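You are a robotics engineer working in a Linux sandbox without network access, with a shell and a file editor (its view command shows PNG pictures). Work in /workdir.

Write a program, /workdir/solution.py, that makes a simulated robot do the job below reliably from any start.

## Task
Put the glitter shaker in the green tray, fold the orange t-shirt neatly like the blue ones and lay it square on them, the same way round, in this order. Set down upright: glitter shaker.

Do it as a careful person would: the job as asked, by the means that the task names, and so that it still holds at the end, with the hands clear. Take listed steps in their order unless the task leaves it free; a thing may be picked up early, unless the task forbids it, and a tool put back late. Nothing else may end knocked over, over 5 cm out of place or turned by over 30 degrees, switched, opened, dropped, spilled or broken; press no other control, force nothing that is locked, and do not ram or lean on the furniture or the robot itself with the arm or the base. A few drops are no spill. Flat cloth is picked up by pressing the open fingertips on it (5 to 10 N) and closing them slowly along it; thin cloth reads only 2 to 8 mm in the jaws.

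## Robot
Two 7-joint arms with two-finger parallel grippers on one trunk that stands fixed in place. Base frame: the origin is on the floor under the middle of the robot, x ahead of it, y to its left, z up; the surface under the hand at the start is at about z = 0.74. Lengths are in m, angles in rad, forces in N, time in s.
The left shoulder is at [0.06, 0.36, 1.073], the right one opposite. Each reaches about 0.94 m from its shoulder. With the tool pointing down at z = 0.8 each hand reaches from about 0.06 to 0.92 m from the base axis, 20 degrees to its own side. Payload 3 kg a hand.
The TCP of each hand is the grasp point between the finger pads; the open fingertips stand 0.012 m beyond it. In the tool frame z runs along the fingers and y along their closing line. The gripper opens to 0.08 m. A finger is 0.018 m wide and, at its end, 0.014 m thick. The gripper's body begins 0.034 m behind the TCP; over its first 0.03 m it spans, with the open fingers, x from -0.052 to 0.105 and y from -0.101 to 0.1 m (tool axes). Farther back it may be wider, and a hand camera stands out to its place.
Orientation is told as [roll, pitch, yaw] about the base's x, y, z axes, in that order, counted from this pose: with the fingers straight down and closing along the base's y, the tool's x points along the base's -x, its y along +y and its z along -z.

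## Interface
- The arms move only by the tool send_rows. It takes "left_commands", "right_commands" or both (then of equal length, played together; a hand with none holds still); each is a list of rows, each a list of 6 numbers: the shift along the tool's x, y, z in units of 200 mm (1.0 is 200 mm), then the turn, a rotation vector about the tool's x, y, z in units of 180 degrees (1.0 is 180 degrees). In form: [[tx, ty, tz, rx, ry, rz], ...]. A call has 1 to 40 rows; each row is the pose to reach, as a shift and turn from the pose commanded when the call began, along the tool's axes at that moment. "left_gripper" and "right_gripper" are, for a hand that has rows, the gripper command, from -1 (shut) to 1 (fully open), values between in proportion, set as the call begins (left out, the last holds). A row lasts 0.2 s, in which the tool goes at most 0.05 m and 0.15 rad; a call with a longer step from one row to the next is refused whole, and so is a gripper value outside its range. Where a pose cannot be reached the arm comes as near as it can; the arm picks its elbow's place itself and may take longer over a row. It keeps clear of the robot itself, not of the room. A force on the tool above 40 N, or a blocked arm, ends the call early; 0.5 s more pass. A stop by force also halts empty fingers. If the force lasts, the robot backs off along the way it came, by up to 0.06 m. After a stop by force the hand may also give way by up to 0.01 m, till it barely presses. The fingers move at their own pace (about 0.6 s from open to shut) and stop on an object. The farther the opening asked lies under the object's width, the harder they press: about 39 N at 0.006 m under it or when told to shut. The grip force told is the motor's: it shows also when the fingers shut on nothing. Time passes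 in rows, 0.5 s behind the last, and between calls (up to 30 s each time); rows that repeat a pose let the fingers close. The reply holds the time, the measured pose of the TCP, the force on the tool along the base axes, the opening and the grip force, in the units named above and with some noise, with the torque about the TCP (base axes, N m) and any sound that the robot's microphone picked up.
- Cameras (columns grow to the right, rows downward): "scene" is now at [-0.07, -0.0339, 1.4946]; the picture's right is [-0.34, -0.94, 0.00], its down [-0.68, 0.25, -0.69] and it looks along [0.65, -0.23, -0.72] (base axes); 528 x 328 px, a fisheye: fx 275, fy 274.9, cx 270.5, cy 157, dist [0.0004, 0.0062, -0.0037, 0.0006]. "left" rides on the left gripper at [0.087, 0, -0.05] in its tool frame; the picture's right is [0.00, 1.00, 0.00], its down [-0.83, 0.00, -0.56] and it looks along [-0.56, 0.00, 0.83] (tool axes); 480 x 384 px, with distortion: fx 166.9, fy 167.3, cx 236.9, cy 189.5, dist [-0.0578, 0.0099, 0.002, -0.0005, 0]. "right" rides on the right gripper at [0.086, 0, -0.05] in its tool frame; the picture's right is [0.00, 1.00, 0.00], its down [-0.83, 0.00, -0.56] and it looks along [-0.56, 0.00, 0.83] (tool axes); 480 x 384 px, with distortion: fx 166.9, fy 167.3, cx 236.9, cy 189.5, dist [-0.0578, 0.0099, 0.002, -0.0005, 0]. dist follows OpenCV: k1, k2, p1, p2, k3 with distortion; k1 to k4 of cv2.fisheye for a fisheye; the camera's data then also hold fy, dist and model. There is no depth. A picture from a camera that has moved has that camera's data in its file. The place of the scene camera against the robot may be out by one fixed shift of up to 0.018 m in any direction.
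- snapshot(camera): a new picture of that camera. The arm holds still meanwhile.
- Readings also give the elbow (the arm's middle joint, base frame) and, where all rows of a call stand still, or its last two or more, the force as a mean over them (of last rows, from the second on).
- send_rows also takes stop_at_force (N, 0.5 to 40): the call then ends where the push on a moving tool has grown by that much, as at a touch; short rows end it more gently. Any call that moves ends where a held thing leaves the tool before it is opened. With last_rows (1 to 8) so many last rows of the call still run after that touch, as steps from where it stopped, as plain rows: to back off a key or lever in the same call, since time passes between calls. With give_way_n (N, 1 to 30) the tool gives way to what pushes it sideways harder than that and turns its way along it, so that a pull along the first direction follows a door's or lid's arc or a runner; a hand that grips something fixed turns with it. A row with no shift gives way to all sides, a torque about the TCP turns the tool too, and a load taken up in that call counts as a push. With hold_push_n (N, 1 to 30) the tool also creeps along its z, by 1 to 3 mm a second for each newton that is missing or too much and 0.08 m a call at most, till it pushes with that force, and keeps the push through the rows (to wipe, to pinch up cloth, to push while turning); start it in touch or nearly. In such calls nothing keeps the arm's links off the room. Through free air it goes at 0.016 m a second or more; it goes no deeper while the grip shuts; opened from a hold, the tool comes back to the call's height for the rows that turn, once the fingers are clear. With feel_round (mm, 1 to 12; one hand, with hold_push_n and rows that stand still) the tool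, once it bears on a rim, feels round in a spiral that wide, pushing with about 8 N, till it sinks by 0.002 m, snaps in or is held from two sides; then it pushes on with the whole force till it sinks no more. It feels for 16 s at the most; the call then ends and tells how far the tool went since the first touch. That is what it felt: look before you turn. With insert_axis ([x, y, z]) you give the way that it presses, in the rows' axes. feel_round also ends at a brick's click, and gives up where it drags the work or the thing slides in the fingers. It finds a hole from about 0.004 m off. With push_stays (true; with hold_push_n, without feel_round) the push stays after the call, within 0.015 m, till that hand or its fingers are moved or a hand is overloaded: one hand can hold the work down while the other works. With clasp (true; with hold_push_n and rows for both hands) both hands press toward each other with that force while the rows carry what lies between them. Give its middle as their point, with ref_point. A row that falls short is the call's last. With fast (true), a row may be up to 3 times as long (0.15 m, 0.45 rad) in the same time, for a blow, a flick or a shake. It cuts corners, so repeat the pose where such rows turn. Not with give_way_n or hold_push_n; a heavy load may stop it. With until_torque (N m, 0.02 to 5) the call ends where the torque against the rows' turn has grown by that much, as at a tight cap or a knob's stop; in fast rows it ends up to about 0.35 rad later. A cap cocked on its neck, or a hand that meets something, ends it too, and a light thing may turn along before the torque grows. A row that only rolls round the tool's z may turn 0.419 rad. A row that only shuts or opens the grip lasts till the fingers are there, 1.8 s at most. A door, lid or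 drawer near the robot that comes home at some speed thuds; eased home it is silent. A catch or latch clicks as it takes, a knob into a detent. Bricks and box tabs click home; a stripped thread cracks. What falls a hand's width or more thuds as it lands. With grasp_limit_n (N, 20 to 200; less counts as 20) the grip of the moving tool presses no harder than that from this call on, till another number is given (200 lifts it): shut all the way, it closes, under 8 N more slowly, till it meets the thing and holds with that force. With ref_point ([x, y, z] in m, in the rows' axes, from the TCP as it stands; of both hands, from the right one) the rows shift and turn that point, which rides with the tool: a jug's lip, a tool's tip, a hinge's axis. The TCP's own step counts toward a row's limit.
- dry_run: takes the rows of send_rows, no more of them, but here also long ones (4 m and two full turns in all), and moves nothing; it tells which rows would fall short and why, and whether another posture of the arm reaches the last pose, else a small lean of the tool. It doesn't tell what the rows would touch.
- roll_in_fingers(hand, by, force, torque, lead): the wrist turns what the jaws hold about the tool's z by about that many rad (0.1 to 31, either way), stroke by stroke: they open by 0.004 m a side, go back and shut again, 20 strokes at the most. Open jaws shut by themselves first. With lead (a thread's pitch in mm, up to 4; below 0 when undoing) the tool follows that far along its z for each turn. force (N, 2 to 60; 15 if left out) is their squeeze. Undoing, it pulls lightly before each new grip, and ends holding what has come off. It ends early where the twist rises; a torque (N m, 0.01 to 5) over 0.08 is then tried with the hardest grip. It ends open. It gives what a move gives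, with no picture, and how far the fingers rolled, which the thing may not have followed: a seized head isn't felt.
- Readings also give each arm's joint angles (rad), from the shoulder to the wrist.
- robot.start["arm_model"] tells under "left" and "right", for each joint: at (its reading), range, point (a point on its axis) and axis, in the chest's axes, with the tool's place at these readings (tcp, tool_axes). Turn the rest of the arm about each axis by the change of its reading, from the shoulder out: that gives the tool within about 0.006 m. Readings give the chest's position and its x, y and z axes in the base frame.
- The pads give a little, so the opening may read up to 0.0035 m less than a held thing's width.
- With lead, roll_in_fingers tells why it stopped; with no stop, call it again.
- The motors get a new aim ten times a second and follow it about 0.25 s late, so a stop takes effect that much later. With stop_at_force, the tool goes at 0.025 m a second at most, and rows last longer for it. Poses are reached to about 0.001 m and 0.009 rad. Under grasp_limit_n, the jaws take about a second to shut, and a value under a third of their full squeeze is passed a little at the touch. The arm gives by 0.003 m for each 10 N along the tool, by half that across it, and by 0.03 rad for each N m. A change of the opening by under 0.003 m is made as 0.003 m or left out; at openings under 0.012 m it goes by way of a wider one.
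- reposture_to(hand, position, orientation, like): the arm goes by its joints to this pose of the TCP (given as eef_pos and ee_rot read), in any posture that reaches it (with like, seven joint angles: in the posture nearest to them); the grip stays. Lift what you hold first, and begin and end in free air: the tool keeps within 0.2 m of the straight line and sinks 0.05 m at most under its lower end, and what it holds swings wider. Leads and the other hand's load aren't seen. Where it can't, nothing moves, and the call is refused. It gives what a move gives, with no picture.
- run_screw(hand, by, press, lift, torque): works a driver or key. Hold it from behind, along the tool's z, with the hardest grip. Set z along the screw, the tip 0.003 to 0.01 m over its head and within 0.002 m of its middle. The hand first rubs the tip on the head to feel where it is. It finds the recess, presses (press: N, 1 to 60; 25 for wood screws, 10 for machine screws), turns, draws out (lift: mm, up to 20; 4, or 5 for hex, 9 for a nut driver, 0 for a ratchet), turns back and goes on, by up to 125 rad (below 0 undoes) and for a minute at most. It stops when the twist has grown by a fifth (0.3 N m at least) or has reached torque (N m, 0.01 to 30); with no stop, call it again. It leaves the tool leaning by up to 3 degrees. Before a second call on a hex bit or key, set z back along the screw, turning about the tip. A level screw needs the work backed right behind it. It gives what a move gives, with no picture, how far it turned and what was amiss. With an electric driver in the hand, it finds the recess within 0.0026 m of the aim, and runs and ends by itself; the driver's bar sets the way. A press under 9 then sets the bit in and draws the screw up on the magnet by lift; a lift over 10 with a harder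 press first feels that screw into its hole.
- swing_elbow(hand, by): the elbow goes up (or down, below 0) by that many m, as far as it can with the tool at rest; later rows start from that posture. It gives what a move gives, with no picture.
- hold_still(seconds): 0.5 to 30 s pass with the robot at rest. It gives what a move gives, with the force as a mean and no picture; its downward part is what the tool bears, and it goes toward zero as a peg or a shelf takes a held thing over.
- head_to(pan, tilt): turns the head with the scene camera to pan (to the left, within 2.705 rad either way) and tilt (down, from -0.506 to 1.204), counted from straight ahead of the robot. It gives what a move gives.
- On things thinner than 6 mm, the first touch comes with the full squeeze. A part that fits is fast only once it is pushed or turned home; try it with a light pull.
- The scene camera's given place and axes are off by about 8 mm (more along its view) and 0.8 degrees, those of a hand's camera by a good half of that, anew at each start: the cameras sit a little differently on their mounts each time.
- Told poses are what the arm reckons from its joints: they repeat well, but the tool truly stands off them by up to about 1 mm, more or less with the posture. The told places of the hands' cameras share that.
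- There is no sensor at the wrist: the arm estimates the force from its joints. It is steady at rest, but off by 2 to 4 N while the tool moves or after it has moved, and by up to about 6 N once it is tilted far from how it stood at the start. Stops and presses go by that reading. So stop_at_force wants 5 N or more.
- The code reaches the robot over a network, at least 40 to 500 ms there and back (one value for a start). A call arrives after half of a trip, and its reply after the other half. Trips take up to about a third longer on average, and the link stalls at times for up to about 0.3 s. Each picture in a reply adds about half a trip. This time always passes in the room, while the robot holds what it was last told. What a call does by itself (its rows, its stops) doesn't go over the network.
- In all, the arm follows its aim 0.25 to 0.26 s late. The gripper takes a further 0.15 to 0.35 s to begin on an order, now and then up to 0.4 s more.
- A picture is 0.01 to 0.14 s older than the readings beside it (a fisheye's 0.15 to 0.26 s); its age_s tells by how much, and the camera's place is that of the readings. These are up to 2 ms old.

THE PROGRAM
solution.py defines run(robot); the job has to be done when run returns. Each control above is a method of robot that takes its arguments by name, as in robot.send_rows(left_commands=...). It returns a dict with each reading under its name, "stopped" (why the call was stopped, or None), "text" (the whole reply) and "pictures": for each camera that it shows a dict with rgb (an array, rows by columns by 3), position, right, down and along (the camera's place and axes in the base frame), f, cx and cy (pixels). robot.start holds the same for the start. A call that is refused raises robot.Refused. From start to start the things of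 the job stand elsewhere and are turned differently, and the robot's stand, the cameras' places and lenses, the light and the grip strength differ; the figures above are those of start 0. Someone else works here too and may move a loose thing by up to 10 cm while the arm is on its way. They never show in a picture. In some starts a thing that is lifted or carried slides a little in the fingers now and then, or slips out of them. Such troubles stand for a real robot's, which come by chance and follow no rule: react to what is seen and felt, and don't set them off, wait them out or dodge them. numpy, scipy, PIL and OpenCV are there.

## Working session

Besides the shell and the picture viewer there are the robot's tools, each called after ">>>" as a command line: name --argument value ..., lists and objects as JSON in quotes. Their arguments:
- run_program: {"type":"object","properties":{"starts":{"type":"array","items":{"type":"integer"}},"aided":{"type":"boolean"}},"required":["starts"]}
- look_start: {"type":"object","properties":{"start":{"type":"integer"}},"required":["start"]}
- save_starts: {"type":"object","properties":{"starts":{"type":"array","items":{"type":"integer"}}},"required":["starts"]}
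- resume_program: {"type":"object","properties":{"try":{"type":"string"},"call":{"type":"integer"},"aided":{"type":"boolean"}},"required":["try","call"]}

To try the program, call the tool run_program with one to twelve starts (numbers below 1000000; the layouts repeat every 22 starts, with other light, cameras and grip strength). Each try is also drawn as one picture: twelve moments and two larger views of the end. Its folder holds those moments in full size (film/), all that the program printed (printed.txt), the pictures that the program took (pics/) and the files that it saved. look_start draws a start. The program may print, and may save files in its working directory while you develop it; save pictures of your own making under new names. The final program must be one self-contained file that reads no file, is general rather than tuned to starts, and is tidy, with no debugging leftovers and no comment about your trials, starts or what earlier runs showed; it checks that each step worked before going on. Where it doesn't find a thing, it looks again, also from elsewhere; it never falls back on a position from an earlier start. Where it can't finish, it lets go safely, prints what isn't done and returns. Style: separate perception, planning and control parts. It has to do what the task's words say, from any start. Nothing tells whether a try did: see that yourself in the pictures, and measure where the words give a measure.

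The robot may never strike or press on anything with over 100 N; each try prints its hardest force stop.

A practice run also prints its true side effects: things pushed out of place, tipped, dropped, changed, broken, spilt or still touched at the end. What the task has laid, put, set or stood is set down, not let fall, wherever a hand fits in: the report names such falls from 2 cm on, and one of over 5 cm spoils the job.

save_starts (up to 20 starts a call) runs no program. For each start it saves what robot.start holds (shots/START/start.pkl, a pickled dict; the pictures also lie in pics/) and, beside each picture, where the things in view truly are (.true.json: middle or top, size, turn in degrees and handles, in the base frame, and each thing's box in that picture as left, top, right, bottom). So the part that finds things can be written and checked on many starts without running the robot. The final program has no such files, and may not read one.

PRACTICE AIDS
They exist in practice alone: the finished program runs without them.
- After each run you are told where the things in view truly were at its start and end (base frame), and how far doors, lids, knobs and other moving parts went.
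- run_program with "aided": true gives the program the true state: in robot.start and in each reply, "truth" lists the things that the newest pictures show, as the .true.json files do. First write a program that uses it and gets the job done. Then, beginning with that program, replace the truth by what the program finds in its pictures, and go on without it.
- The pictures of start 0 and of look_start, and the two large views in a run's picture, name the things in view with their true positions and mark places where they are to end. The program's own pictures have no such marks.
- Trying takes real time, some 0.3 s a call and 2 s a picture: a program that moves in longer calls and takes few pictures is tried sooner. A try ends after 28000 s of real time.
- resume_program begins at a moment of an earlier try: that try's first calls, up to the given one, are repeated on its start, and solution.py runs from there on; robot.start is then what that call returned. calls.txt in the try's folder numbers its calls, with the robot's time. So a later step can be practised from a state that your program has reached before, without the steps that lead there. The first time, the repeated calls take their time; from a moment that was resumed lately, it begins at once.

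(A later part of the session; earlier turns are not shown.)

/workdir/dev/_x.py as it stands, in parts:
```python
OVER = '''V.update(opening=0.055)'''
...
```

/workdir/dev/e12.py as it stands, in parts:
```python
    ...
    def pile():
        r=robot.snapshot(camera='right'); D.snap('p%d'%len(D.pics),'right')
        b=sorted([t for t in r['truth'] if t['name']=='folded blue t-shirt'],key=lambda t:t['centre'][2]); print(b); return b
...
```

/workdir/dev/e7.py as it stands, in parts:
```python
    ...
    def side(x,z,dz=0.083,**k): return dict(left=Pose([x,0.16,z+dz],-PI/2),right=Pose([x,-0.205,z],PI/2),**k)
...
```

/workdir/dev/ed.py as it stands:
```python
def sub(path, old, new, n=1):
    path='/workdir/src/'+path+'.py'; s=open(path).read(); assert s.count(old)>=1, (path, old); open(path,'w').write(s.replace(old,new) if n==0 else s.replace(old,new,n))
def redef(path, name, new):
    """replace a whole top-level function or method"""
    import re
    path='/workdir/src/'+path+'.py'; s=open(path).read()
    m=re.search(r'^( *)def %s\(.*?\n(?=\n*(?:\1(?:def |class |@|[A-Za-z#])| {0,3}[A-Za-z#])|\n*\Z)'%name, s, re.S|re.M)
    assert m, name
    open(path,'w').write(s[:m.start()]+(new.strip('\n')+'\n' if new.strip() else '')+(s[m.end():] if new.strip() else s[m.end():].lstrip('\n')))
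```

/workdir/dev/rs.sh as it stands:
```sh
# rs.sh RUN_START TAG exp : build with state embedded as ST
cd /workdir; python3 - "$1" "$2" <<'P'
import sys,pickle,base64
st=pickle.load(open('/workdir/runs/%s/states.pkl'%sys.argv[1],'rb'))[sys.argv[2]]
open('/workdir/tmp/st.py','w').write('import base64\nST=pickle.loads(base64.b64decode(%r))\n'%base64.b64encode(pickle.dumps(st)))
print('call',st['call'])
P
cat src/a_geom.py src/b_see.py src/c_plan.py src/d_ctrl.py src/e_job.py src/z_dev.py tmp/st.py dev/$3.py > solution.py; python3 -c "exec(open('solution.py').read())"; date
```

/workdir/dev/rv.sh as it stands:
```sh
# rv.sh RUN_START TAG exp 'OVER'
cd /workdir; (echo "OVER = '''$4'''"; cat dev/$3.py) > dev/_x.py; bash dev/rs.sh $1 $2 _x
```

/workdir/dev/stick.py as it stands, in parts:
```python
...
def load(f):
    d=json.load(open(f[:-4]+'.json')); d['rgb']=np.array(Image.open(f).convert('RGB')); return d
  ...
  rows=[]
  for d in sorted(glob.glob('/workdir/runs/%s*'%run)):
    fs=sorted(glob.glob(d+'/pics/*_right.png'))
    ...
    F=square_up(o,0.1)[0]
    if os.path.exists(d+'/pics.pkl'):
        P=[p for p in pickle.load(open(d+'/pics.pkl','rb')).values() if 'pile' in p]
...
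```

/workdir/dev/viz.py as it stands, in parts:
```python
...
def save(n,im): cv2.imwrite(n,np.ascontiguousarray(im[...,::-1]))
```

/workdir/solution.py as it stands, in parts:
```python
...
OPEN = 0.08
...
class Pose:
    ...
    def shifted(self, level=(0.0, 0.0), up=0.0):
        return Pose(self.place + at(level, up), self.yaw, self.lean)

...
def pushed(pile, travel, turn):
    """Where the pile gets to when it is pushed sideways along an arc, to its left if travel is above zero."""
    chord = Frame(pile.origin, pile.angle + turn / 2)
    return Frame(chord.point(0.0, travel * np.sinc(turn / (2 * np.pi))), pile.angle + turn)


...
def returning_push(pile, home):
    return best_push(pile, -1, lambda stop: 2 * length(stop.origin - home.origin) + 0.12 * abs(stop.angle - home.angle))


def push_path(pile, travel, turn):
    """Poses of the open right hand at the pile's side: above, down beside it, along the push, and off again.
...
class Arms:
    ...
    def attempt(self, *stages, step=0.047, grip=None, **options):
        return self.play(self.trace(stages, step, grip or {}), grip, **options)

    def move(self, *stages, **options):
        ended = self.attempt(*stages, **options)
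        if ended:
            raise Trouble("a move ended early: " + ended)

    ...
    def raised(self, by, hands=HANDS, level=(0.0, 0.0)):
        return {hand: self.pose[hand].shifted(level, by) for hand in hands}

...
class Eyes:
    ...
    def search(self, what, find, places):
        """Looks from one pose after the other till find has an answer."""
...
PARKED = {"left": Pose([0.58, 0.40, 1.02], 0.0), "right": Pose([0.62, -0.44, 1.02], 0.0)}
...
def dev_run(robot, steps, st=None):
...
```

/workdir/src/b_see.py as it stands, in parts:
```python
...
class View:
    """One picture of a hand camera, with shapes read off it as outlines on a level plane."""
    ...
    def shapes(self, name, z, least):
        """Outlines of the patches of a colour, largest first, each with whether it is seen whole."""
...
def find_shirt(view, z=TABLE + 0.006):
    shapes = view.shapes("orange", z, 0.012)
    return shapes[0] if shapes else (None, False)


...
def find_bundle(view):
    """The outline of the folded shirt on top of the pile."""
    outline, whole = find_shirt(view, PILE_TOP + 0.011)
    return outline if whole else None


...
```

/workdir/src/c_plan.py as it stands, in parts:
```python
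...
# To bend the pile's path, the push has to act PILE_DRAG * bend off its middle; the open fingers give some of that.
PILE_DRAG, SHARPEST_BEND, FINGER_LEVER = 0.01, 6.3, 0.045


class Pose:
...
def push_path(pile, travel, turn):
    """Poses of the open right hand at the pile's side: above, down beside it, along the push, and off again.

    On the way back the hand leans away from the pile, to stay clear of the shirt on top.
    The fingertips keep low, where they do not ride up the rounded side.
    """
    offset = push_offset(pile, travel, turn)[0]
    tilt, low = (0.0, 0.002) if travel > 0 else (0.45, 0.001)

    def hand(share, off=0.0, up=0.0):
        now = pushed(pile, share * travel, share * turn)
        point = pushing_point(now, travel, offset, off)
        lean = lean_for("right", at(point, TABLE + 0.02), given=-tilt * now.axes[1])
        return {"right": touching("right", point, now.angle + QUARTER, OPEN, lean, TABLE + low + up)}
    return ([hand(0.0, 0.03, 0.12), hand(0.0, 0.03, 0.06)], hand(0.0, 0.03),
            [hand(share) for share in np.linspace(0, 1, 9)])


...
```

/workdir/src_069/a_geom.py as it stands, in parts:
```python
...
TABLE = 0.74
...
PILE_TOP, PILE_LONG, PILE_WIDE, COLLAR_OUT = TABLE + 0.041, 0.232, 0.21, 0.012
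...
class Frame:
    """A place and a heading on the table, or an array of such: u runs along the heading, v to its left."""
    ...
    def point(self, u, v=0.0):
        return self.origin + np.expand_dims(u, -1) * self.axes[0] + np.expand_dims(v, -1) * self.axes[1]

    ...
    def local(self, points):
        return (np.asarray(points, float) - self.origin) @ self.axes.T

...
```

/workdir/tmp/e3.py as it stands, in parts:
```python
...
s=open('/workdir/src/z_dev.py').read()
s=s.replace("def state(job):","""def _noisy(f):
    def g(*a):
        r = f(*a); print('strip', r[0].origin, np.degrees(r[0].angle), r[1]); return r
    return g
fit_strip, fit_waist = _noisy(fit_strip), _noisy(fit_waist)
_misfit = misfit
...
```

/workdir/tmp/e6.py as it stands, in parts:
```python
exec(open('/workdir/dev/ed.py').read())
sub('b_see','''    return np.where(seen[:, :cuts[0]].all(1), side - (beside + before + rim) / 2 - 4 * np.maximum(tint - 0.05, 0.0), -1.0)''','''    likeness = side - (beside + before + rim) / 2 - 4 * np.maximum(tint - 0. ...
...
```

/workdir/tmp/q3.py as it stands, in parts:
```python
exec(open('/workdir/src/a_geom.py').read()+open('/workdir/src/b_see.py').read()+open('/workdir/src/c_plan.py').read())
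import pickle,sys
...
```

```bash
cd /workdir; for r in 073 074 075; do tail -1 runs/${r}_start237/solution.py; grep -h "^bundle" runs/${r}_start237/log.txt; done; grep -h "^bundle" runs/072_start237/log.txt; for d in runs/076* runs/078*; do echo $d $(grep -h "^bundle" $d/log.txt | python3 -c "
import sys,re
import numpy as np
r=[]
for l in sys.stdin:
    c=np.array(eval(re.search(r'bundle (\[\[.*?\]\])',l).group(1))); r.append(c.mean(0))
print(r[0].round(), (r[-1]-r[0]).round())") $(sed -n '/== k/,/== l/p' $d/log.txt | grep " r\[" | sed -n '2,3p' | awk '{print $6}'); done
cat > dev/t27.py <<'E'
V = dict(step=0.026, up=0.0)
exec(OVER)
def back(job):
    arms = job.arms
    travel, turn = returning_push(job.pile, job.pile_home)
    above, beside, along = push_path(job.pile, travel, turn)
    lift = lambda s: {'right': s['right'].shifted(up=V['up'])}
    arms.move({"left": PARKED["left"]})
    arms.move(*above, grip={"right": OPEN})
    arms.attempt(lift(beside), step=0.01, stop_at_force=8)
    print('note', arms.attempt(*map(lift, along), step=V['step']))
    job.pile = pushed(job.pile, travel, turn)
    back = -np.sign(travel) * 0.025 * job.pile.axes[1]
    arms.move(arms.raised(0.003, ["right"], back), arms.raised(0.12, ["right"], back))
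def run(robot):
    dev_run(robot, [('k', back), ('l', top_view)], ST)
    print(OVER, [l for l in open('log.txt') if l.startswith(('bundle', 'note'))])
E
bash dev/rv.sh 078_start237 k t27 'pass'
```

```text
    dev_run(robot, [('k', back), ('l', top_view)], ST)
bundle [[-112, 91], [-120, -94], [87, -126], [112, 94]] neck [106, -15] top 0.819 home [-6, 5] 0
OPT = dict(step=0.01)
bundle [[-115, 91], [-120, -94], [88, -122], [110, 98]] neck [105, -10] top 0.819 home [-7, 4] -1
OPT = dict(step=0.022)
bundle [[-116, 92], [-116, -94], [92, -118], [110, 103]] neck [107, -6] top 0.819 home [-13, 7] -1
bundle [[122, 88], [-115, 90], [-108, -97], [108, -107]] neck [117, -7] top 0.816 home [-54, 221] 54
bundle [[112, 89], [-111, 94], [-103, -80], [80, -133]] neck [102, -9] top 0.828 home [-54, 221] 53
bundle [[-113, 84], [-111, -91], [73, -142], [110, 71]] neck [98, -27] top 0.828 home [-3, 2] 2
runs/076_start12 [-11. 3.] [ 0. -1.] 0.7568] 0.7573]
runs/076_start14 [-7. -4.] [-0. -0.] 0.7565] 0.7575]
runs/076_start15 [-12. -2.] [ 0. -1.] 0.7555] 0.7566]
runs/076_start21 [1. 2.] [ 0. -1.] 0.7562] 0.7565]
runs/076_start226 [-4. 1.] [ 0. -3.] 0.7572] 0.7574]
runs/076_start233 [-8. -6.] [ 1. -2.] 0.7564] 0.7559]
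runs/076_start236 [-4. 0.] [-0. -4.] 0.757] 0.7629]
runs/076_start237 [-10. -17.] [-1. -4.] 0.7565] 0.7571]
runs/076_start238 [-8. -9.] [ 1. -2.] 0.7578] 0.7568]
runs/076_start239 [-2. 3.] [-1. -3.] 0.7577] 0.757]
runs/076_start240 [-3. -4.] [-1. 0.] 0.758] 0.7573]
runs/076_start241 [-2. -0.] [-0. -2.] 0.7572] 0.756]
runs/078_start11 [-8. 6.] [-0. -1.] 0.7564] 0.7573]
runs/078_start13 [-10. 2.] [2. 0.] 0.7568] 0.7572]
runs/078_start14 [-6. 1.] [ 1. -0.] 0.7551] 0.7558]
runs/078_start15 [-7. -0.] [0. 0.] 0.7569] 0.7564]
runs/078_start21 [-1. -0.] [ 1. -2.] 0.7561] 0.7571]
runs/078_start233 [ -3. -10.] [ 0. -2.] 0.7569] 0.7566]
runs/078_start236 [-4. 4.] [ 1. -1.] 0.7569] 0.7631]
runs/078_start237 [-4. -8.] [-0. -5.] 0.7558] 0.7556]
runs/078_start239 [-2. -0.] [ 3. -6.] 0.7571] 0.7569]
runs/078_start240 [ 0. -3.] [ 0. -2.] 0.7578] 0.7572]
runs/078_start3 [-6. -0.] [ 0. -3.] 0.7558] 0.7595]
runs/078_start4 [-6. 6.] [1. 0.] 0.7566] 0.7571]
call 116
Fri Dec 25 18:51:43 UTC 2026
```

>>> resume_program --try "078_start237" --call 116 --aided true

```text
start 237: the program ran to its end; ended at 279 s after 7 calls; force stops 1, the hardest at 40 N; side effects: none; picture: runs/079_start237/film.png
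truly, at the start (base frame, m): glitter shaker middle [0.695, -0.235, 0.766], turned 15.0 degrees; green tray top [0.652, 0.351, 0.744], turned -92.0 degrees; orange t-shirt middle [0.754, 0.089, 0.75], its own corners (two of the hem, then the upper outer ends) [[0.694, 0.186, 0.767], [0.672, 0.146, 0.742], [0.761, 0.274, 0.758], [0.714, -0.18, 0.741]], the middle of its top edge [0.72, 0.01, 0.772], 42% lying open; small tray middle [0.652, 0.351, 0.752], turned -92.0 degrees; folded blue t-shirt middle [0.757, -0.425, 0.771], turned -104.0 degrees; folded blue t-shirt middle [0.764, -0.438, 0.75], turned -106.0 degrees
truly, at the end (base frame, m): glitter shaker middle [0.649, 0.352, 0.77], turned -11.0 degrees; green tray top [0.652, 0.351, 0.744], turned -92.0 degrees; orange t-shirt middle [0.741, -0.401, 0.798], its own corners (two of the hem, then the upper outer ends) [[0.811, -0.395, 0.794], [0.816, -0.456, 0.812], [0.772, -0.386, 0.795], [0.78, -0.366, 0.8]], the middle of its top edge [0.845, -0.43, 0.783], 25% lying open; folded blue t-shirt middle [0.748, -0.393, 0.771], turned -99.0 degrees; folded blue t-shirt middle [0.756, -0.408, 0.75], turned -101.0 degrees; small tray middle [0.652, 0.351, 0.752], turned -92.0 degrees; glue bottle middle [1.06, -0.6, 0.827], turned -75.0 degrees
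DONE
pass ['note stopped in row 18 (right hand): the force on the tool passed its limit at 40 N (the readings are from after the stop); the commanded pose is now the measured one\n', 'bundle [[-107, 84], [-120, -90], [102, -111], [115, 72]] neck [102, -21] top 0.829 home [-8, 34] 6\n']
```

```bash
cd /workdir; cat runs/079_start237/log.txt | cut -c1-150; bash dev/rv.sh 078_start237 k t27 'V.update(up=0.0015)'
```

```text
== k call 0 real 643
  1 t262 n1 l[0.5803, 0.4016, 1.0199] F[-0.1, -2.2, -1.0] w0.0801
  2 t267 n19 r[0.637, -0.07, 0.8153] F[0.8, 0.2, -0.1] w0.0801
  3 t270 n6 r[0.6371, -0.0698, 0.7557] F[0.9, -0.4, 0.0] w0.0801
  4 t274 n18 r[0.8071, -0.289, 0.7558] F[-1.2, 0.3, 3.0] w0.0798
  >> stopped in row 18 (right hand): the force on the tool passed its limit at 40 N (the readings are from after the stop); the commanded pose is now 
note stopped in row 18 (right hand): the force on the tool passed its limit at 40 N (the readings are from after the stop); the commanded pose is now 
  5 t276 n4 r[0.8127, -0.2643, 0.8753] F[0.6, -0.8, -2.1] w0.0801
== l call 5 real 676
  6 t279 n13 l[0.5802, 0.4014, 1.0198] F[-0.1, -3.0, -1.3] w0.0801 r[0.733, -0.4269, 1.0199] F[1.0, -0.3, -0.3] w0.0801
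  7 PIC l0r glitter [0.649, 0.352, 0.77] -11.0 0 | shirt ABCD [[0.811, -0.395, 0.794], [0.816, -0.456, 0.812], [0.772, -0.386, 0.795], [0.78, -0.366, 
bundle [[-107, 84], [-120, -90], [102, -111], [115, 72]] neck [102, -21] top 0.829 home [-8, 34] 6
DONE real 679
call 116
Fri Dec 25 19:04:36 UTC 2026
```

>>> resume_program --try "078_start237" --call 116 --aided true

```text
start 237: the program ran to its end; ended at 279 s after 7 calls; force stops 0; side effects: none; picture: runs/080_start237/film.png
truly, at the start (base frame, m): glitter shaker middle [0.695, -0.235, 0.766], turned 15.0 degrees; green tray top [0.652, 0.351, 0.744], turned -92.0 degrees; orange t-shirt middle [0.754, 0.089, 0.75], its own corners (two of the hem, then the upper outer ends) [[0.694, 0.186, 0.767], [0.672, 0.146, 0.742], [0.761, 0.274, 0.758], [0.714, -0.18, 0.741]], the middle of its top edge [0.72, 0.01, 0.772], 42% lying open; small tray middle [0.652, 0.351, 0.752], turned -92.0 degrees; folded blue t-shirt middle [0.757, -0.425, 0.771], turned -104.0 degrees; folded blue t-shirt middle [0.764, -0.438, 0.75], turned -106.0 degrees
truly, at the end (base frame, m): glitter shaker middle [0.649, 0.352, 0.77], turned -11.0 degrees; green tray top [0.652, 0.351, 0.744], turned -92.0 degrees; orange t-shirt middle [0.741, -0.427, 0.798], its own corners (two of the hem, then the upper outer ends) [[0.811, -0.43, 0.794], [0.809, -0.491, 0.812], [0.773, -0.416, 0.795], [0.784, -0.398, 0.8]], the middle of its top edge [0.84, -0.467, 0.783], 25% lying open; folded blue t-shirt middle [0.75, -0.421, 0.771], turned -105.0 degrees; folded blue t-shirt middle [0.757, -0.431, 0.75], turned -108.0 degrees; small tray middle [0.652, 0.351, 0.752], turned -92.0 degrees; glue bottle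 middle [1.06, -0.6, 0.827], turned -75.0 degrees
DONE
V.update(up=0.0015) ['note None\n', 'bundle [[-107, 86], [-123, -88], [99, -112], [114, 71]] neck [99, -21] top 0.829 home [-6, 6] 0\n']
```

```bash
cd /workdir; bash dev/rv.sh 078_start237 k t27 'V.update(up=0.005)'; for r in 065 066 067 068; do for d in runs/${r}_*; do echo $d $(grep -h "tilt, low\|tilt = 0.0 if travel" $d/solution.py) $(cat $d/printed.txt | cut -c1-100 | head -1); done; done | head -30
```

```text
call 116
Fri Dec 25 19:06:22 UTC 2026
runs/065_start0 tilt, low = (0.0, 0.002) if travel > 0 else (0.45, 0.001) DONE
runs/065_start1 tilt, low = (0.0, 0.002) if travel > 0 else (0.45, 0.001) DONE
runs/065_start10 tilt, low = (0.0, 0.002) if travel > 0 else (0.45, 0.001) DONE
runs/065_start2 tilt, low = (0.0, 0.002) if travel > 0 else (0.45, 0.001) FAIL b Trouble('the shaker is not in the tray')
runs/065_start3 tilt, low = (0.0, 0.002) if travel > 0 else (0.45, 0.001) DONE
runs/065_start5 tilt, low = (0.0, 0.002) if travel > 0 else (0.45, 0.001) DONE
runs/065_start6 tilt, low = (0.0, 0.002) if travel > 0 else (0.45, 0.001) DONE
runs/065_start7 tilt, low = (0.0, 0.002) if travel > 0 else (0.45, 0.001) DONE
runs/066_start16 tilt, low = (0.0, 0.002) if travel > 0 else (0.45, 0.001) FAIL h Trouble('a move ended early: stopped in row 6 (right hand): the force on the tool passed its
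runs/066_start3 tilt, low = (0.0, 0.002) if travel > 0 else (0.45, 0.001) DONE
runs/067_start12 tilt, low = (0.0, 0.002) if travel > 0 else (0.45, 0.001) DONE
runs/067_start13 tilt, low = (0.0, 0.002) if travel > 0 else (0.45, 0.001) DONE
runs/067_start14 tilt, low = (0.0, 0.002) if travel > 0 else (0.45, 0.001) DONE
runs/067_start3 tilt, low = (0.0, 0.002) if travel > 0 else (0.45, 0.001) DONE
runs/068_start1 tilt, low = (0.0, 0.002) if travel > 0 else (0.45, 0.001) Not done: fold the shirt (injected).
runs/068_start10 tilt, low = (0.0, 0.002) if travel > 0 else (0.45, 0.001) FAIL h Trouble('cannot bring the pile within reach')
runs/068_start12 tilt, low = (0.0, 0.002) if travel > 0 else (0.45, 0.001) DONE
runs/068_start13 tilt, low = (0.0, 0.002) if travel > 0 else (0.45, 0.001) DONE
runs/068_start14 tilt, low = (0.0, 0.002) if travel > 0 else (0.45, 0.001) DONE
runs/068_start2 tilt, low = (0.0, 0.002) if travel > 0 else (0.45, 0.001) Not done: fold the shirt (injected).
runs/068_start21 tilt, low = (0.0, 0.002) if travel > 0 else (0.45, 0.001) DONE
runs/068_start4 tilt, low = (0.0, 0.002) if travel > 0 else (0.45, 0.001) strip [0.62337194 0.26130873] -87.50428565365007 0.18797865870349637
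runs/068_start7 tilt, low = (0.0, 0.002) if travel > 0 else (0.45, 0.001) DONE
runs/068_start8 tilt, low = (0.0, 0.002) if travel > 0 else (0.45, 0.001) strip [0.6280875 0.25010687] -90.28725706907152 0.1914988281694151
```

>>> resume_program --try "078_start237" --call 116 --aided true

```text
start 237: the program ran to its end; ended at 278 s after 7 calls; force stops 1, the hardest at 40 N; side effects: hs pile was pushed out of place; picture: runs/081_start237/film.png
truly, at the start (base frame, m): glitter shaker middle [0.695, -0.235, 0.766], turned 15.0 degrees; green tray top [0.652, 0.351, 0.744], turned -92.0 degrees; orange t-shirt middle [0.754, 0.089, 0.75], its own corners (two of the hem, then the upper outer ends) [[0.694, 0.186, 0.767], [0.672, 0.146, 0.742], [0.761, 0.274, 0.758], [0.714, -0.18, 0.741]], the middle of its top edge [0.72, 0.01, 0.772], 42% lying open; small tray middle [0.652, 0.351, 0.752], turned -92.0 degrees; folded blue t-shirt middle [0.757, -0.425, 0.771], turned -104.0 degrees; folded blue t-shirt middle [0.764, -0.438, 0.75], turned -106.0 degrees
truly, at the end (base frame, m): glitter shaker middle [0.649, 0.352, 0.77], turned -11.0 degrees; green tray top [0.652, 0.351, 0.744], turned -92.0 degrees; orange t-shirt middle [0.735, -0.295, 0.798], its own corners (two of the hem, then the upper outer ends) [[0.797, -0.262, 0.794], [0.825, -0.316, 0.813], [0.758, -0.27, 0.795], [0.758, -0.248, 0.8]], the middle of its top edge [0.841, -0.281, 0.783], 24% lying open; small tray middle [0.652, 0.351, 0.752], turned -92.0 degrees; folded blue t-shirt middle [0.739, -0.285, 0.771], turned -76.0 degrees; folded blue t-shirt middle [0.752, -0.279, 0.75], turned -77.0 degrees; glue bottle middle [1.06, -0.6, 0.827], turned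 -75.0 degrees
DONE
V.update(up=0.005) ['note stopped in row 10 (right hand): the force on the tool passed its limit at 40 N (the readings are from after the stop); the commanded pose is now the measured one\n', 'bundle [[114, 73], [-107, 84], [-121, -89], [101, -111]] neck [100, -21] top 0.829 home [-17, 142] 29\n']
```

```bash
cd /workdir; python3 - <<'E'
exec(open('/workdir/dev/ed.py').read())
sub('c_plan','tilt, low = (0.0, 0.002) if travel > 0 else (0.45, 0.001)','tilt, low = (0.0, 0.002) if travel > 0 else (RETURN_LEAN, 0.001)')
sub('c_plan','PILE_DRAG, SHARPEST_BEND, FINGER_LEVER = 0.01, 6.3, 0.045\n','PILE_DRAG, SHARPEST_BEND, FINGER_LEVER = 0.01, 6.3, 0.045\nRETURN_LEAN = 0.45\n')
E
sed -i 's/^exec(OVER)/exec(OVER); RETURN_LEAN = V.get("lean", 0.45)/' dev/t27.py; bash dev/rv.sh 078_start237 k t27 'V.update(up=0.003)'
```

```text
call 116
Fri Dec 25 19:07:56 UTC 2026
```

>>> resume_program --try "078_start237" --call 116 --aided true

```text
start 237: the program ran to its end; ended at 279 s after 7 calls; force stops 0; side effects: none; picture: runs/082_start237/film.png
truly, at the start (base frame, m): glitter shaker middle [0.695, -0.235, 0.766], turned 15.0 degrees; green tray top [0.652, 0.351, 0.744], turned -92.0 degrees; orange t-shirt middle [0.754, 0.089, 0.75], its own corners (two of the hem, then the upper outer ends) [[0.694, 0.186, 0.767], [0.672, 0.146, 0.742], [0.761, 0.274, 0.758], [0.714, -0.18, 0.741]], the middle of its top edge [0.72, 0.01, 0.772], 42% lying open; small tray middle [0.652, 0.351, 0.752], turned -92.0 degrees; folded blue t-shirt middle [0.757, -0.425, 0.771], turned -104.0 degrees; folded blue t-shirt middle [0.764, -0.438, 0.75], turned -106.0 degrees
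truly, at the end (base frame, m): glitter shaker middle [0.649, 0.352, 0.77], turned -11.0 degrees; green tray top [0.652, 0.351, 0.744], turned -92.0 degrees; orange t-shirt middle [0.742, -0.428, 0.798], its own corners (two of the hem, then the upper outer ends) [[0.812, -0.43, 0.794], [0.81, -0.492, 0.812], [0.774, -0.417, 0.795], [0.785, -0.399, 0.8]], the middle of its top edge [0.841, -0.468, 0.783], 25% lying open; folded blue t-shirt middle [0.751, -0.421, 0.771], turned -106.0 degrees; folded blue t-shirt middle [0.758, -0.432, 0.75], turned -108.0 degrees; small tray middle [0.652, 0.351, 0.752], turned -92.0 degrees; glue bottle middle [1.06, -0.6, 0.827], turned -75.0 degrees
DONE
V.update(up=0.003) ['note None\n', 'bundle [[-107, 84], [-122, -90], [102, -111], [113, 72]] neck [99, -20] top 0.829 home [-5, 6] -1\n']
```

```bash
cd /workdir; bash dev/rv.sh 078_start237 k t27 'V.update(up=0.005, lean=0.3)'
```

```text
call 116
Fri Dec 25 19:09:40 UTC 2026
```

>>> resume_program --try "078_start237" --call 116 --aided true

```text
start 237: the program ran to its end; ended at 278 s after 7 calls; force stops 0; side effects: none; picture: runs/083_start237/film.png
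truly, at the start (base frame, m): glitter shaker middle [0.695, -0.235, 0.766], turned 15.0 degrees; green tray top [0.652, 0.351, 0.744], turned -92.0 degrees; orange t-shirt middle [0.754, 0.089, 0.75], its own corners (two of the hem, then the upper outer ends) [[0.694, 0.186, 0.767], [0.672, 0.146, 0.742], [0.761, 0.274, 0.758], [0.714, -0.18, 0.741]], the middle of its top edge [0.72, 0.01, 0.772], 42% lying open; small tray middle [0.652, 0.351, 0.752], turned -92.0 degrees; folded blue t-shirt middle [0.757, -0.425, 0.771], turned -104.0 degrees; folded blue t-shirt middle [0.764, -0.438, 0.75], turned -106.0 degrees
truly, at the end (base frame, m): glitter shaker middle [0.649, 0.352, 0.77], turned -11.0 degrees; green tray top [0.652, 0.351, 0.744], turned -92.0 degrees; orange t-shirt middle [0.737, -0.426, 0.798], its own corners (two of the hem, then the upper outer ends) [[0.807, -0.429, 0.794], [0.805, -0.49, 0.812], [0.769, -0.415, 0.795], [0.781, -0.397, 0.8]], the middle of its top edge [0.836, -0.467, 0.783], 25% lying open; folded blue t-shirt middle [0.745, -0.42, 0.771], turned -106.0 degrees; folded blue t-shirt middle [0.754, -0.429, 0.75], turned -108.0 degrees; small tray middle [0.652, 0.351, 0.752], turned -92.0 degrees; glue bottle middle [1.06, -0.6, 0.827], turned -75.0 degrees
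DONE
V.update(up=0.005, lean=0.3) ['note None\n', 'bundle [[-107, 85], [-121, -89], [101, -110], [114, 73]] neck [100, -20] top 0.829 home [-11, 7] -1\n']
```

```bash
cd /workdir; python3 - <<'E'
exec(open('/workdir/dev/ed.py').read())
sub('c_plan','RETURN_LEAN = 0.45\n','')
sub('c_plan','(RETURN_LEAN, 0.001)','(0.37, 0.0028)')
sub('c_plan','    The fingertips keep low, where they do not ride up the rounded side.','    The fingertips keep just off the table, where they do not ride up the rounded side.')
E
cat > dev/corn.py <<'E'
# corn.py RUN ... : true corners and seen outline of the bundle against the true pile, after laying (first top view)
exec(open('/workdir/src/a_geom.py').read()+open('/workdir/src/b_see.py').read())
import glob,re,sys,pickle
for run in sys.argv[1:]:
    R=[]
    for d in sorted(glob.glob('/workdir/runs/%s*'%run)):
        try: L=open(d+'/log.txt').read()
        except Exception: continue
        b=re.findall(r'^bundle (\[\[.*?\]\]) neck (\[.*?\]) top ([\d.]+)',L,re.M)
        if not b: continue
        c=eval(b[0][0]); n=eval(b[0][1]); far=sorted([p for p in c if p[0]>0],key=lambda p:-p[1]); near=sorted([p for p in c if p[0]<0],key=lambda p:-p[1])
        P=[p for k,p in pickle.load(open(d+'/pics.pkl','rb')).items() if 'pile' in p][0]
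        o=Frame(*P['pile']).local(find_bundle(View(P)))*1000
        w=lambda lo,hi:(lambda q:[q.max(),q.min()])(o[(o[:,0]>lo)&(o[:,0]<hi),1])
        r=[near[0][0],near[-1][0],near[0][1],near[-1][1],far[0][0],far[-1][0],far[0][1],far[-1][1],*n,o[:,0].min(),o[:,0].max(),*w(-100,-70),*w(-20,20),*w(55,95),(float(b[0][2])-0.74)*1000]; R.append(r)
        if '-v' in sys.argv: print('%-8s'%d[14:].replace('start',''),' '.join('%5.0f'%x for x in r))
    if R:
        print('%-8s'%run,' '.join('%5s'%x for x in 'fuL fuR fvL fvR suL suR svL svR nu nv u0 u1 foL foR miL miR shL shR top'.split()))
        for nm,f in (('mean',np.mean),('std',np.std),('min',np.min),('max',np.max)): print('%-8s'%nm,' '.join('%5.0f'%x for x in f(R,0)))
E
python3 dev/corn.py 056 060 062 072 078
```

```text
056        fuL   fuR   fvL   fvR   suL   suR   svL   svR    nu    nv    u0    u1   foL   foR   miL   miR   shL   shR   top
mean      -114  -113    92   -89   115   106   108  -106   117     1  -125   121   100   -96   106  -105   110  -107    79
std          4     4     5     4     8     9     9    12     8     6     3     4     6     5     7     7     7     7     3
min       -118  -119    83   -94    98    95    93  -125   101    -9  -132   115    91  -103    94  -117   100  -121    76
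max       -106  -105   101   -82   122   125   122   -87   127    11  -120   128   117   -85   122   -90   127   -93    84
060        fuL   fuR   fvL   fvR   suL   suR   svL   svR    nu    nv    u0    u1   foL   foR   miL   miR   shL   shR   top
mean      -111  -108    93   -92   115   110   110  -110   122    12  -120   128    96   -97   102  -105   110  -111    75
std          3     6     6     5     5     9     9    12     5     8     4     3     7     8     8     9     9     7     2
min       -118  -116    82   -97   105    95    89  -137   116    -4  -127   122    87  -110    88  -123    90  -126    71
max       -108   -95   110   -81   122   125   123   -90   136    26  -111   134   116   -82   117   -92   123  -101    78
062        fuL   fuR   fvL   fvR   suL   suR   svL   svR    nu    nv    u0    u1   foL   foR   miL   miR   shL   shR   top
mean      -116  -114    89   -92   119   115    95   -98   119     2  -126   125    94   -96    99  -105   101  -108    80
std          4     5     5     5     9     7    12    14     8     9     3     4     4     4     5     7     8     8     4
min       -121  -124    82   -99   103   105    74  -124    99   -19  -133   118    89  -103    92  -116    87  -122    77
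max       -109  -106   101   -84   134   128   111   -79   128    16  -120   132   102   -90   106   -95   115   -96    90
072        fuL   fuR   fvL   fvR   suL   suR   svL   svR    nu    nv    u0    u1   foL   foR   miL   miR   shL   shR   top
mean      -116  -112    89   -95   114   110    98  -103   117     1  -127   119    94  -100   100  -108   102  -110    80
std          4     6     5     5     7     8     8    10     5     9     3     5     3     7     4     9     6     8     2
min       -123  -120    82  -105   103    94    86  -119   102   -14  -136   113    86  -115    95  -129    97  -128    75
max       -110   -98    99   -89   124   117   109   -88   123    22  -123   130   100   -88   107   -96   114   -97    83
078        fuL   fuR   fvL   fvR   suL   suR   svL   svR    nu    nv    u0    u1   foL   foR   miL   miR   shL   shR   top
mean      -119  -117    89   -91   109   108   103  -102   114     8  -128   120    93   -96   100  -106   105  -110    79
std          6     5     6     6     9     6    11     9     8    11     4     5     5     4     8     5     9     6     4
min       -127  -125    77  -100    95    97    76  -117    95   -16  -134   112    87  -102    86  -115    86  -120    73
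max       -107  -107    95   -80   127   118   119   -89   126    23  -121   128   101   -90   111   -99   117   -99    89
```

```bash
cd /workdir; cat > dev/skew.py <<'E'
exec(open('/workdir/src/a_geom.py').read()+open('/workdir/src/b_see.py').read())
import glob,re,sys,pickle
np.set_printoptions(precision=2,suppress=True,linewidth=200)
R=[];names=[]
for run in sys.argv[1:]:
    for d in sorted(glob.glob('/workdir/runs/%s*'%run)):
        try: L=open(d+'/log.txt').read(); S=pickle.load(open(d+'/states.pkl','rb')); W=Frame(*S['i']['job']['waist'][1:])
        except Exception: continue
        b=re.findall(r'^bundle (\[\[.*?\]\]) neck (\[.*?\]) top ([\d.]+)',L,re.M)
        if not b: continue
        c=eval(b[0][0]); n=eval(b[0][1]); far=sorted([p for p in c if p[0]>0],key=lambda p:-p[1]); near=sorted([p for p in c if p[0]<0],key=lambda p:-p[1])
        PP=pickle.load(open(d+'/pics.pkl','rb'))
        g=[p for k,p in PP.items() if k[0]=='g' and k[-1]=='l'][-1]
        N=W.local(g['truth']['neck'][:2])*1000
        o=W.local(find_shirt(View(g),TABLE+0.009)[0])*1000
        mid=lambda lo,hi:(lambda q:(np.median(q[q>0])+np.median(q[q<0]))/2)(o[(o[:,0]>lo)&(o[:,0]<hi),1])
        pile=Frame(*S['i']['job']['pile'][1:]); P=[p for p in PP.values() if 'pile' in p][0]; T=Frame(*P['pile'])
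        err=T.local(pile.point(0.11))*1000
        m=re.search(r'== i call.*?(?=\n== )',L,re.S).group(0)
        w=[(float(a),float(b)) for a,b in re.findall(r'l\[.*?w([\d.]+) r\[.*?w([\d.]+)',m)]; w=[x for x in w if max(x)<0.0115][1]
        R.append([(far[0][1]+far[-1][1])/2,n[1],(near[0][1]+near[-1][1])/2,N[1],mid(150,180),mid(-40,0),np.degrees(W.angle),np.degrees(pile.angle),err[1],np.degrees(pile.angle-T.angle),(w[0]-w[1])*1000]); names.append(d[14:])
R=np.array(R); lab='sh nv fold N mid165 mid-20 wang pang err eang dw'.split()
print(lab)
for n,r in zip(names,R): print('%-14s'%n,' '.join('%6.1f'%x for x in r))
print('mean',R.mean(0));print('std',R.std(0))
for k in range(3): print(lab[k],np.corrcoef(R.T)[k])
E
python3 dev/skew.py 062 072 078 056 060
```

```text
['sh', 'nv', 'fold', 'N', 'mid165', 'mid-20', 'wang', 'pang', 'err', 'eang', 'dw']
062_start11       3.0    7.0    1.5   12.4    3.5   -0.2    1.6   19.2   -1.4    0.2   -1.5
062_start12      -6.5  -13.0   -1.0    2.2    6.3   -0.1    3.6   35.9   -1.8   -0.1    0.7
062_start14       4.5    9.0   -7.0   12.8    1.8    0.2    1.9   36.9   -4.3   -0.1    1.2
062_start15      -2.5   12.0   -5.5    4.9   10.7    0.1    2.0   28.1   -4.1   -0.9   -1.6
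062_start16       6.5    5.0   -1.5   -0.3    6.0   -0.1    2.2   37.8   -3.0   -0.2    0.8
062_start17       2.0    3.0    0.5    3.5   -0.3    0.1    2.3   34.7   -1.1   -0.3   -0.3
062_start2        0.0    1.0   -1.0   10.1    1.8    0.0    1.6   31.1   -0.2    0.1    0.5
062_start21     -25.0  -19.0    0.5   10.2    7.3   -0.2    3.5   39.6    1.1    0.6    0.8
062_start3        2.5    3.0    1.5    9.8    3.3   -0.0    1.1   40.2    0.1    0.2    1.2
062_start4       10.5   16.0   -1.5    5.7    5.6    0.1    1.2   35.4    1.9    0.4    1.6
062_start8      -14.5   -2.0   -2.0   20.6    2.3   -0.1    1.8   19.0   -2.5   -0.0    2.9
062_start9       -0.5   -2.0   -3.0    4.8    7.1    0.0    2.0   38.2   -1.3   -0.8   -0.2
072_start14     -16.5  -14.0   -3.0    0.4    0.6   -0.0   -0.1   32.4   -4.8   -0.6    3.0
072_start15      -2.5    2.0   -4.5    4.6    1.5   -0.0    0.5   23.7   -3.4   -0.3    1.4
072_start17       9.5   22.0    3.0   19.3    1.5   -0.1    2.4   39.5   -0.7   -0.5   -3.1
072_start19      -1.0   -1.0   -7.5   10.1    3.5   -0.1    2.3   38.2   -1.9    0.2   -1.3
072_start226     -6.5   -7.0   -3.5    0.2    1.0   -0.2    1.0   34.1   -2.0    0.1   -2.6
072_start232      7.5    7.0   -1.5    5.9   -2.2   -0.5    3.9   37.5   -2.1   -0.5   -0.9
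072_start233     -7.5   -3.0   -2.5    8.8    5.6   -0.3    3.7   38.1   -2.2    0.1    0.8
072_start236    -13.0   -8.0   -2.5   -0.1   -0.3   -0.1    1.3   38.2   -0.2    0.2    2.0
072_start237     -9.5   -7.0   -3.5    9.8    2.7    0.0    2.1   38.6   -2.4   -0.4   -1.2
072_start238      1.0    6.0    1.0    8.6    5.3   -0.1    1.4   23.2   -1.6    0.2    0.7
072_start239     10.5   10.0   -7.0   10.3    3.2   -0.5    3.1   38.3   -2.0    0.3    1.2
072_start240     -3.0    1.0   -4.0    1.0    6.3   -0.3    3.8   36.7   -3.6   -0.3    2.4
078_start11       8.0   19.0    4.5   11.7    4.5   -0.3    3.7   17.2   -0.9    0.2    0.9
078_start13      -2.5    8.0    6.5    6.9    4.6   -0.0    2.3   35.1    1.3    0.1    1.1
078_start14       6.5   12.0   -4.5   10.6   -0.8   -0.2    3.1   35.6   -5.5   -0.4    0.5
078_start15       0.5    6.0   -1.5    5.9    2.6   -0.1    2.3   25.8   -2.8   -0.2    0.1
078_start21       6.5   13.0   -7.0   14.2   -9.3   -0.4    2.7   39.5    1.5    0.5   -1.6
078_start233    -13.5   -8.0   -5.5   10.2    2.9   -0.3    2.6   36.7   -3.4   -0.3    1.6
078_start236     11.5   23.0   -2.5    5.7    3.0   -0.2    1.6   38.2   -1.0    0.2    1.0
078_start237    -16.0  -16.0    0.5    6.1    3.5   -0.1    2.7   38.9   -1.7   -0.1    0.0
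078_start239      1.0   13.0   -2.0   10.6    2.0    0.3   -1.8   35.9   -0.4    0.9    1.6
078_start240     -7.0    3.0    1.0    8.8    3.2   -0.3    3.8   36.4   -3.7   -0.6    0.0
078_start3        2.0    5.0   -3.0  -10.6    9.0   -1.2    4.6   40.1   -2.8   -0.9   -0.8
078_start4       12.0   21.0    1.0    9.4    3.4    0.0    2.3   35.1    0.5    0.1    0.1
056_start0        3.5   -4.0   -2.5    6.3    3.9   -0.2    2.9   27.4   -0.6    0.4   -2.8
056_start1        6.5    5.0    6.5    3.6    6.1   -0.5    2.7   23.6    0.8    0.6   -1.7
056_start10       1.5   -1.0    0.5   -0.6    1.7   -0.2    2.6   40.0    1.0    0.0   -0.2
056_start11      -6.0    6.0    4.5    8.9    3.9   -0.3    3.4   15.8   -2.4   -0.2    2.1
056_start2        6.5   -7.0    0.5    9.5    2.5   -0.1    1.6   24.8   -1.4   -0.2   -3.2
056_start3      -15.5   -9.0    3.5   -2.1    0.3   -0.2    0.4   39.9   -3.3   -1.1    3.9
056_start4      -10.5   -5.0   -0.5    4.1    4.8   -0.3    2.5   35.0    1.5    0.0    3.0
056_start5       16.5   11.0    8.5   -5.2    2.9   -0.1    2.6   41.3    7.3   -0.7   -1.2
056_start6       -0.5    3.0   -3.0    3.2    3.2   -0.5    3.3   26.2   -1.8    0.2    0.9
056_start7        4.5    6.0    1.0   13.8    4.2    0.0    0.6   24.0   -1.7   -0.0    2.1
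056_start8        7.0    6.0    2.0    7.5    3.4   -0.2    2.0   15.6   -2.5   -0.4   -2.9
056_start9       -2.0    1.0    0.5    0.0    2.2   -0.1    1.8   33.0   -0.8    0.0   -0.8
060_start12      16.5   26.0   -3.5   15.4    3.2   -0.0    2.4   34.7   -2.9   -0.3   -1.1
060_start13      -1.5   13.0    7.5    2.1    4.9   -0.5    4.0   32.7   -2.0   -1.3    1.1
060_start14     -18.5    1.0   -2.5   10.8    2.3   -0.4    3.9   34.9   -4.1   -0.1    1.5
060_start15     -10.0   18.0   -3.0    5.5    3.8   -0.1    2.5   26.3   -4.5   -0.7    4.1
060_start16       7.0   16.0   -2.5    9.2    4.1   -0.2    3.3   37.6   -4.1   -0.4   -1.7
060_start17      -4.5    3.0    0.5    9.7    0.4   -0.1    1.4   31.2   -1.8   -0.8    0.7
060_start18       6.5   22.0    0.5   12.3    1.1   -0.3    2.3   25.6   -1.5    0.6   -1.4
060_start19      -8.0   -4.0   -3.0    5.3    2.6   -0.2    3.1   31.6   -4.4   -0.4   -0.8
060_start20       4.0    8.0    2.5    2.7   -0.8   -0.3    1.6   30.4   -2.2   -0.6   -0.2
060_start21       2.5   16.0   -4.0   -0.2    4.4   -0.1    2.3   40.0    1.1    0.0    0.8
060_start3        7.0    8.0    3.0   -4.5    4.3    0.0    0.9   40.2   -2.2   -0.8   -3.1
060_start5        4.0   14.0   11.5    5.7    2.0   -0.2    2.1   42.9    5.8   -1.1   -1.6
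mean [-0.42  4.67 -0.63  6.47  3.07 -0.17  2.26 33.06 -1.48 -0.17  0.18]
std [ 8.85 10.05  3.87  5.7   2.83  0.22  1.12  6.97  2.28  0.46  1.73]
sh [ 1.    0.75  0.14  0.05 -0.08  0.01 -0.02 -0.02  0.29  0.06 -0.48]
nv [ 0.75  1.    0.13  0.23 -0.06 -0.01  0.02 -0.08  0.13 -0.02 -0.16]
fold [ 0.14  0.13  1.   -0.16  0.1  -0.06  0.02 -0.13  0.53 -0.24 -0.12]
```

```bash
cd /workdir; python3 - <<'E'
import pickle,numpy as np,cv2
from PIL import Image
ims=[]
for s in (233,237,239):
    P=pickle.load(open('runs/076_start%d/pics.pkl'%s,'rb'))
    ks=[k for k in P if k.startswith('i')][:2]; print(ks)
    ims.append(np.vstack([P[k]['rgb'] for k in ks]))
Image.fromarray(np.hstack(ims)).save('tmp/b.png')
E
```

```text
['i0r', 'i1l']
['i0r', 'i1l']
['i0r', 'i1l']
```

View /workdir/tmp/b.png

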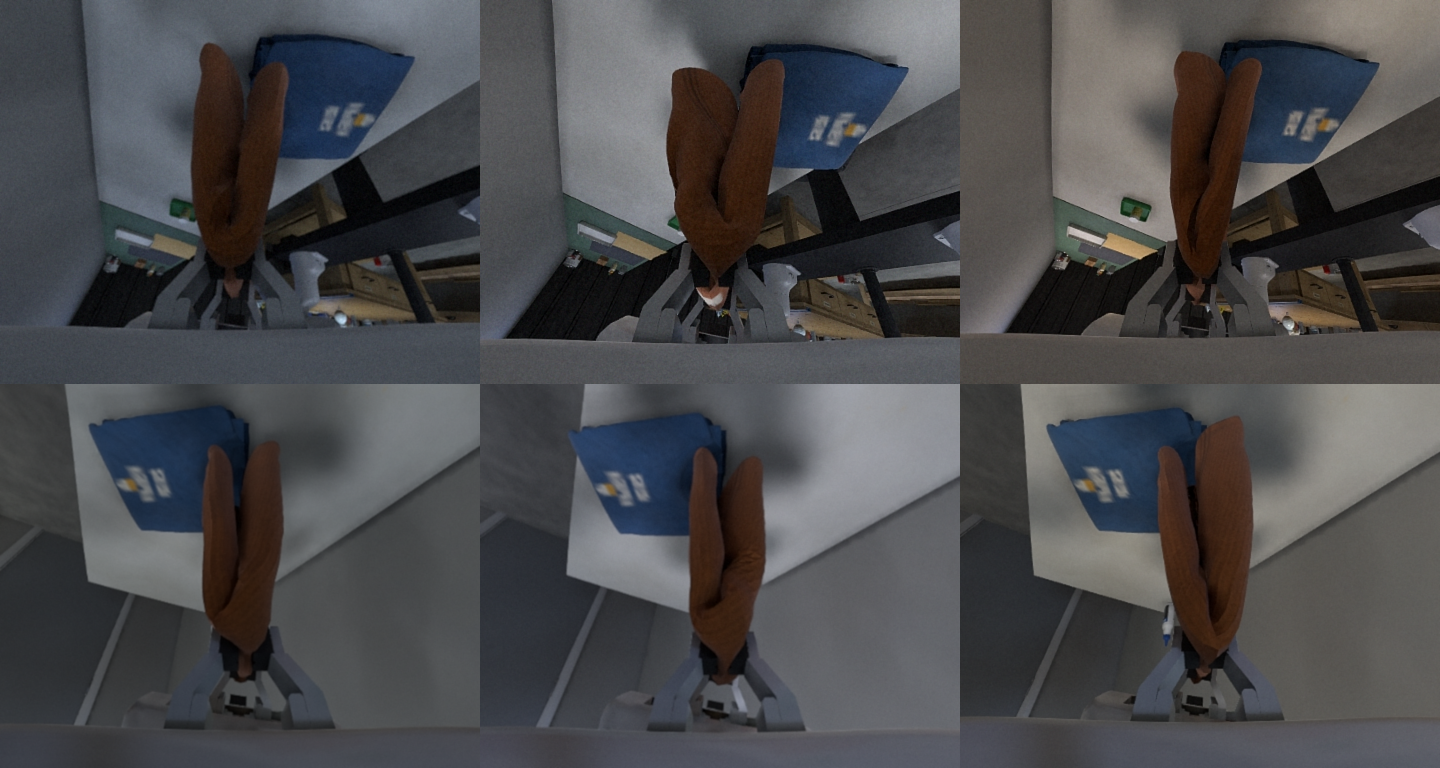

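```bash
cd /workdir; cat > dev/hang2.py <<'E'
exec(open('/workdir/src/a_geom.py').read()+open('/workdir/src/b_see.py').read()+open('/workdir/src/c_plan.py').read())
import glob,re,sys,pickle
np.set_printoptions(precision=2,suppress=True,linewidth=200)
R=[];names=[]
for run in sys.argv[1:]:
    for d in sorted(glob.glob('/workdir/runs/%s*'%run)):
        L=open(d+'/log.txt').read(); S=pickle.load(open(d+'/states.pkl','rb'))
        b=re.findall(r'^bundle (\[\[.*?\]\]) neck (\[.*?\]) top ([\d.]+)',L,re.M)
        if not b: continue
        c=eval(b[0][0]); n=eval(b[0][1]); far=sorted([p for p in c if p[0]>0],key=lambda p:-p[1])
        PP=pickle.load(open(d+'/pics.pkl','rb'))
        pile=Frame(*S['i']['job']['pile'][1:]); P=[p for p in PP.values() if 'pile' in p][0]
        o=pile.local(find_bundle(View(P)))*1000
        ext=[]; us=[]
        for h,s in (('l',1),('r',-1)):
            p=[p for k,p in PP.items() if k[0]=='i' and k[-1]==h][0]; v=View(p)
            q=pile.local(v.shapes('orange',PILE_TOP+0.27-0.185,0.002)[0][0])*1000
            q=q[s*q[:,1]>0]
            a=q[q[:,0]>110]; b_=q[q[:,0]<100]
            ext+= [s*(s*a[:,1]).max(), s*(s*b_[:,1]).max()]; us.append(a[np.argmax(s*a[:,1]),0])
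        N=pile.local(p['truth']['neck'][:2])*1000
        sh=o[o[:,0]>50]
        R.append([sh[:,1].max(),sh[:,1].min(),(sh[:,1].max()+sh[:,1].min())/2,n[1],o[:,0].max(),ext[0],ext[2],(ext[0]+ext[2])/2,ext[1],ext[3],N[1],N[0],p['truth']['neck'][2]*1000-740,*us]); names.append(d[14:])
R=np.array(R); lab='L R mid nv u1 hL hR hmid hemL hemR Nv Nu Nz uL uR'.split()
print(' '*14,' '.join('%6s'%x for x in lab))
for n,r in zip(names,R): print('%-14s'%n,' '.join('%6.1f'%x for x in r))
print('mean',R.mean(0));print('std',R.std(0))
for k in range(5): print(lab[k],np.corrcoef(R.T)[k])
print(np.polyfit(R[:,7],R[:,2],1))
E
python3 dev/hang2.py 076
```

```text
                    L      R    mid     nv     u1     hL     hR   hmid   hemL   hemR     Nv     Nu     Nz     uL     uR
076_start12     108.2 -106.6    0.8    5.0  113.1   97.5  -98.2   -0.3   92.5  -85.0   -4.1  139.4   89.0  131.8  156.9
076_start14     108.8 -117.8   -4.5   -3.0  113.2  102.8 -105.2   -1.2   97.5 -103.7   -4.4  139.2   89.0  131.1  144.4
076_start15     112.3 -109.3    1.5   -4.0  111.0  109.1 -103.4    2.8   95.7  -79.1   -4.0  138.5   93.0  139.3  142.4
076_start21     103.9 -105.9   -1.0    6.0  120.3   95.6  -96.4   -0.4   89.5  -90.6   -1.4  128.2   80.0  131.0  150.2
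076_start226    108.8 -107.7    0.6    7.0  118.2   88.5  -92.8   -2.2   93.8  -96.1   -0.9  122.4   93.0  144.9  161.0
076_start233     97.9 -116.2   -9.1   -9.0  114.2   94.1 -115.0  -10.4   88.0  -98.5  -10.2  130.9   86.0  145.7  160.8
076_start236    107.0 -110.4   -1.7   10.0  121.8  101.4 -110.5   -4.5   94.3  -98.6   -4.9  133.6   76.0  131.8  152.6
076_start237     98.9 -130.5  -15.8   -5.0  115.4   81.4  -98.5   -8.5   86.6 -107.2   -8.4  146.9  112.0  151.1  166.5
076_start238     91.2 -111.8  -10.3   -4.0  108.9   59.0  -85.0  -13.0   73.7 -102.6   -4.3  120.0  100.0  147.0  143.4
076_start239    120.6 -116.0    2.3    8.0  118.9  113.9 -110.7    1.6   84.2 -104.7    2.9  136.0   77.0  146.9  146.2
076_start240    101.6 -117.7   -8.1   -5.0  119.9  104.0 -100.8    1.6   98.1  -90.2   -4.1  132.0   79.0  141.5  152.1
076_start241    104.2 -107.0   -1.4    4.0  112.1   90.3 -115.6  -12.6   79.7  -93.3  -10.9  156.8   83.0  140.0  151.3
mean [ 105.28 -113.07   -3.9     0.83  115.58   94.8  -102.66   -3.93   89.48  -95.79   -4.54  135.32   88.08  140.18  152.32]
std [ 7.25  6.76  5.46  6.15  3.96 13.8   8.85  5.51  7.14  8.13  3.72  9.68 10.05  6.91  7.37]
L [ 1.    0.21  0.8   0.56  0.32  0.82 -0.37  0.72  0.41  0.19  0.6   0.22 -0.44 -0.26 -0.27]
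R [ 0.21  1.    0.76  0.55 -0.03  0.08  0.05  0.14 -0.01  0.62  0.23 -0.21 -0.48 -0.54 -0.35]
mid [ 0.8   0.76  1.    0.71  0.19  0.59 -0.22  0.57  0.26  0.51  0.54  0.01 -0.6  -0.51 -0.39]
nv [ 0.56  0.55  0.71  1.    0.52  0.26 -0.07  0.27  0.02  0.05  0.51 -0.   -0.49 -0.4  -0.05]
u1 [ 0.32 -0.03  0.19  0.52  1.    0.46 -0.17  0.44  0.44 -0.1   0.42 -0.2  -0.56 -0.19  0.27]
[ 0.56 -1.68]
```

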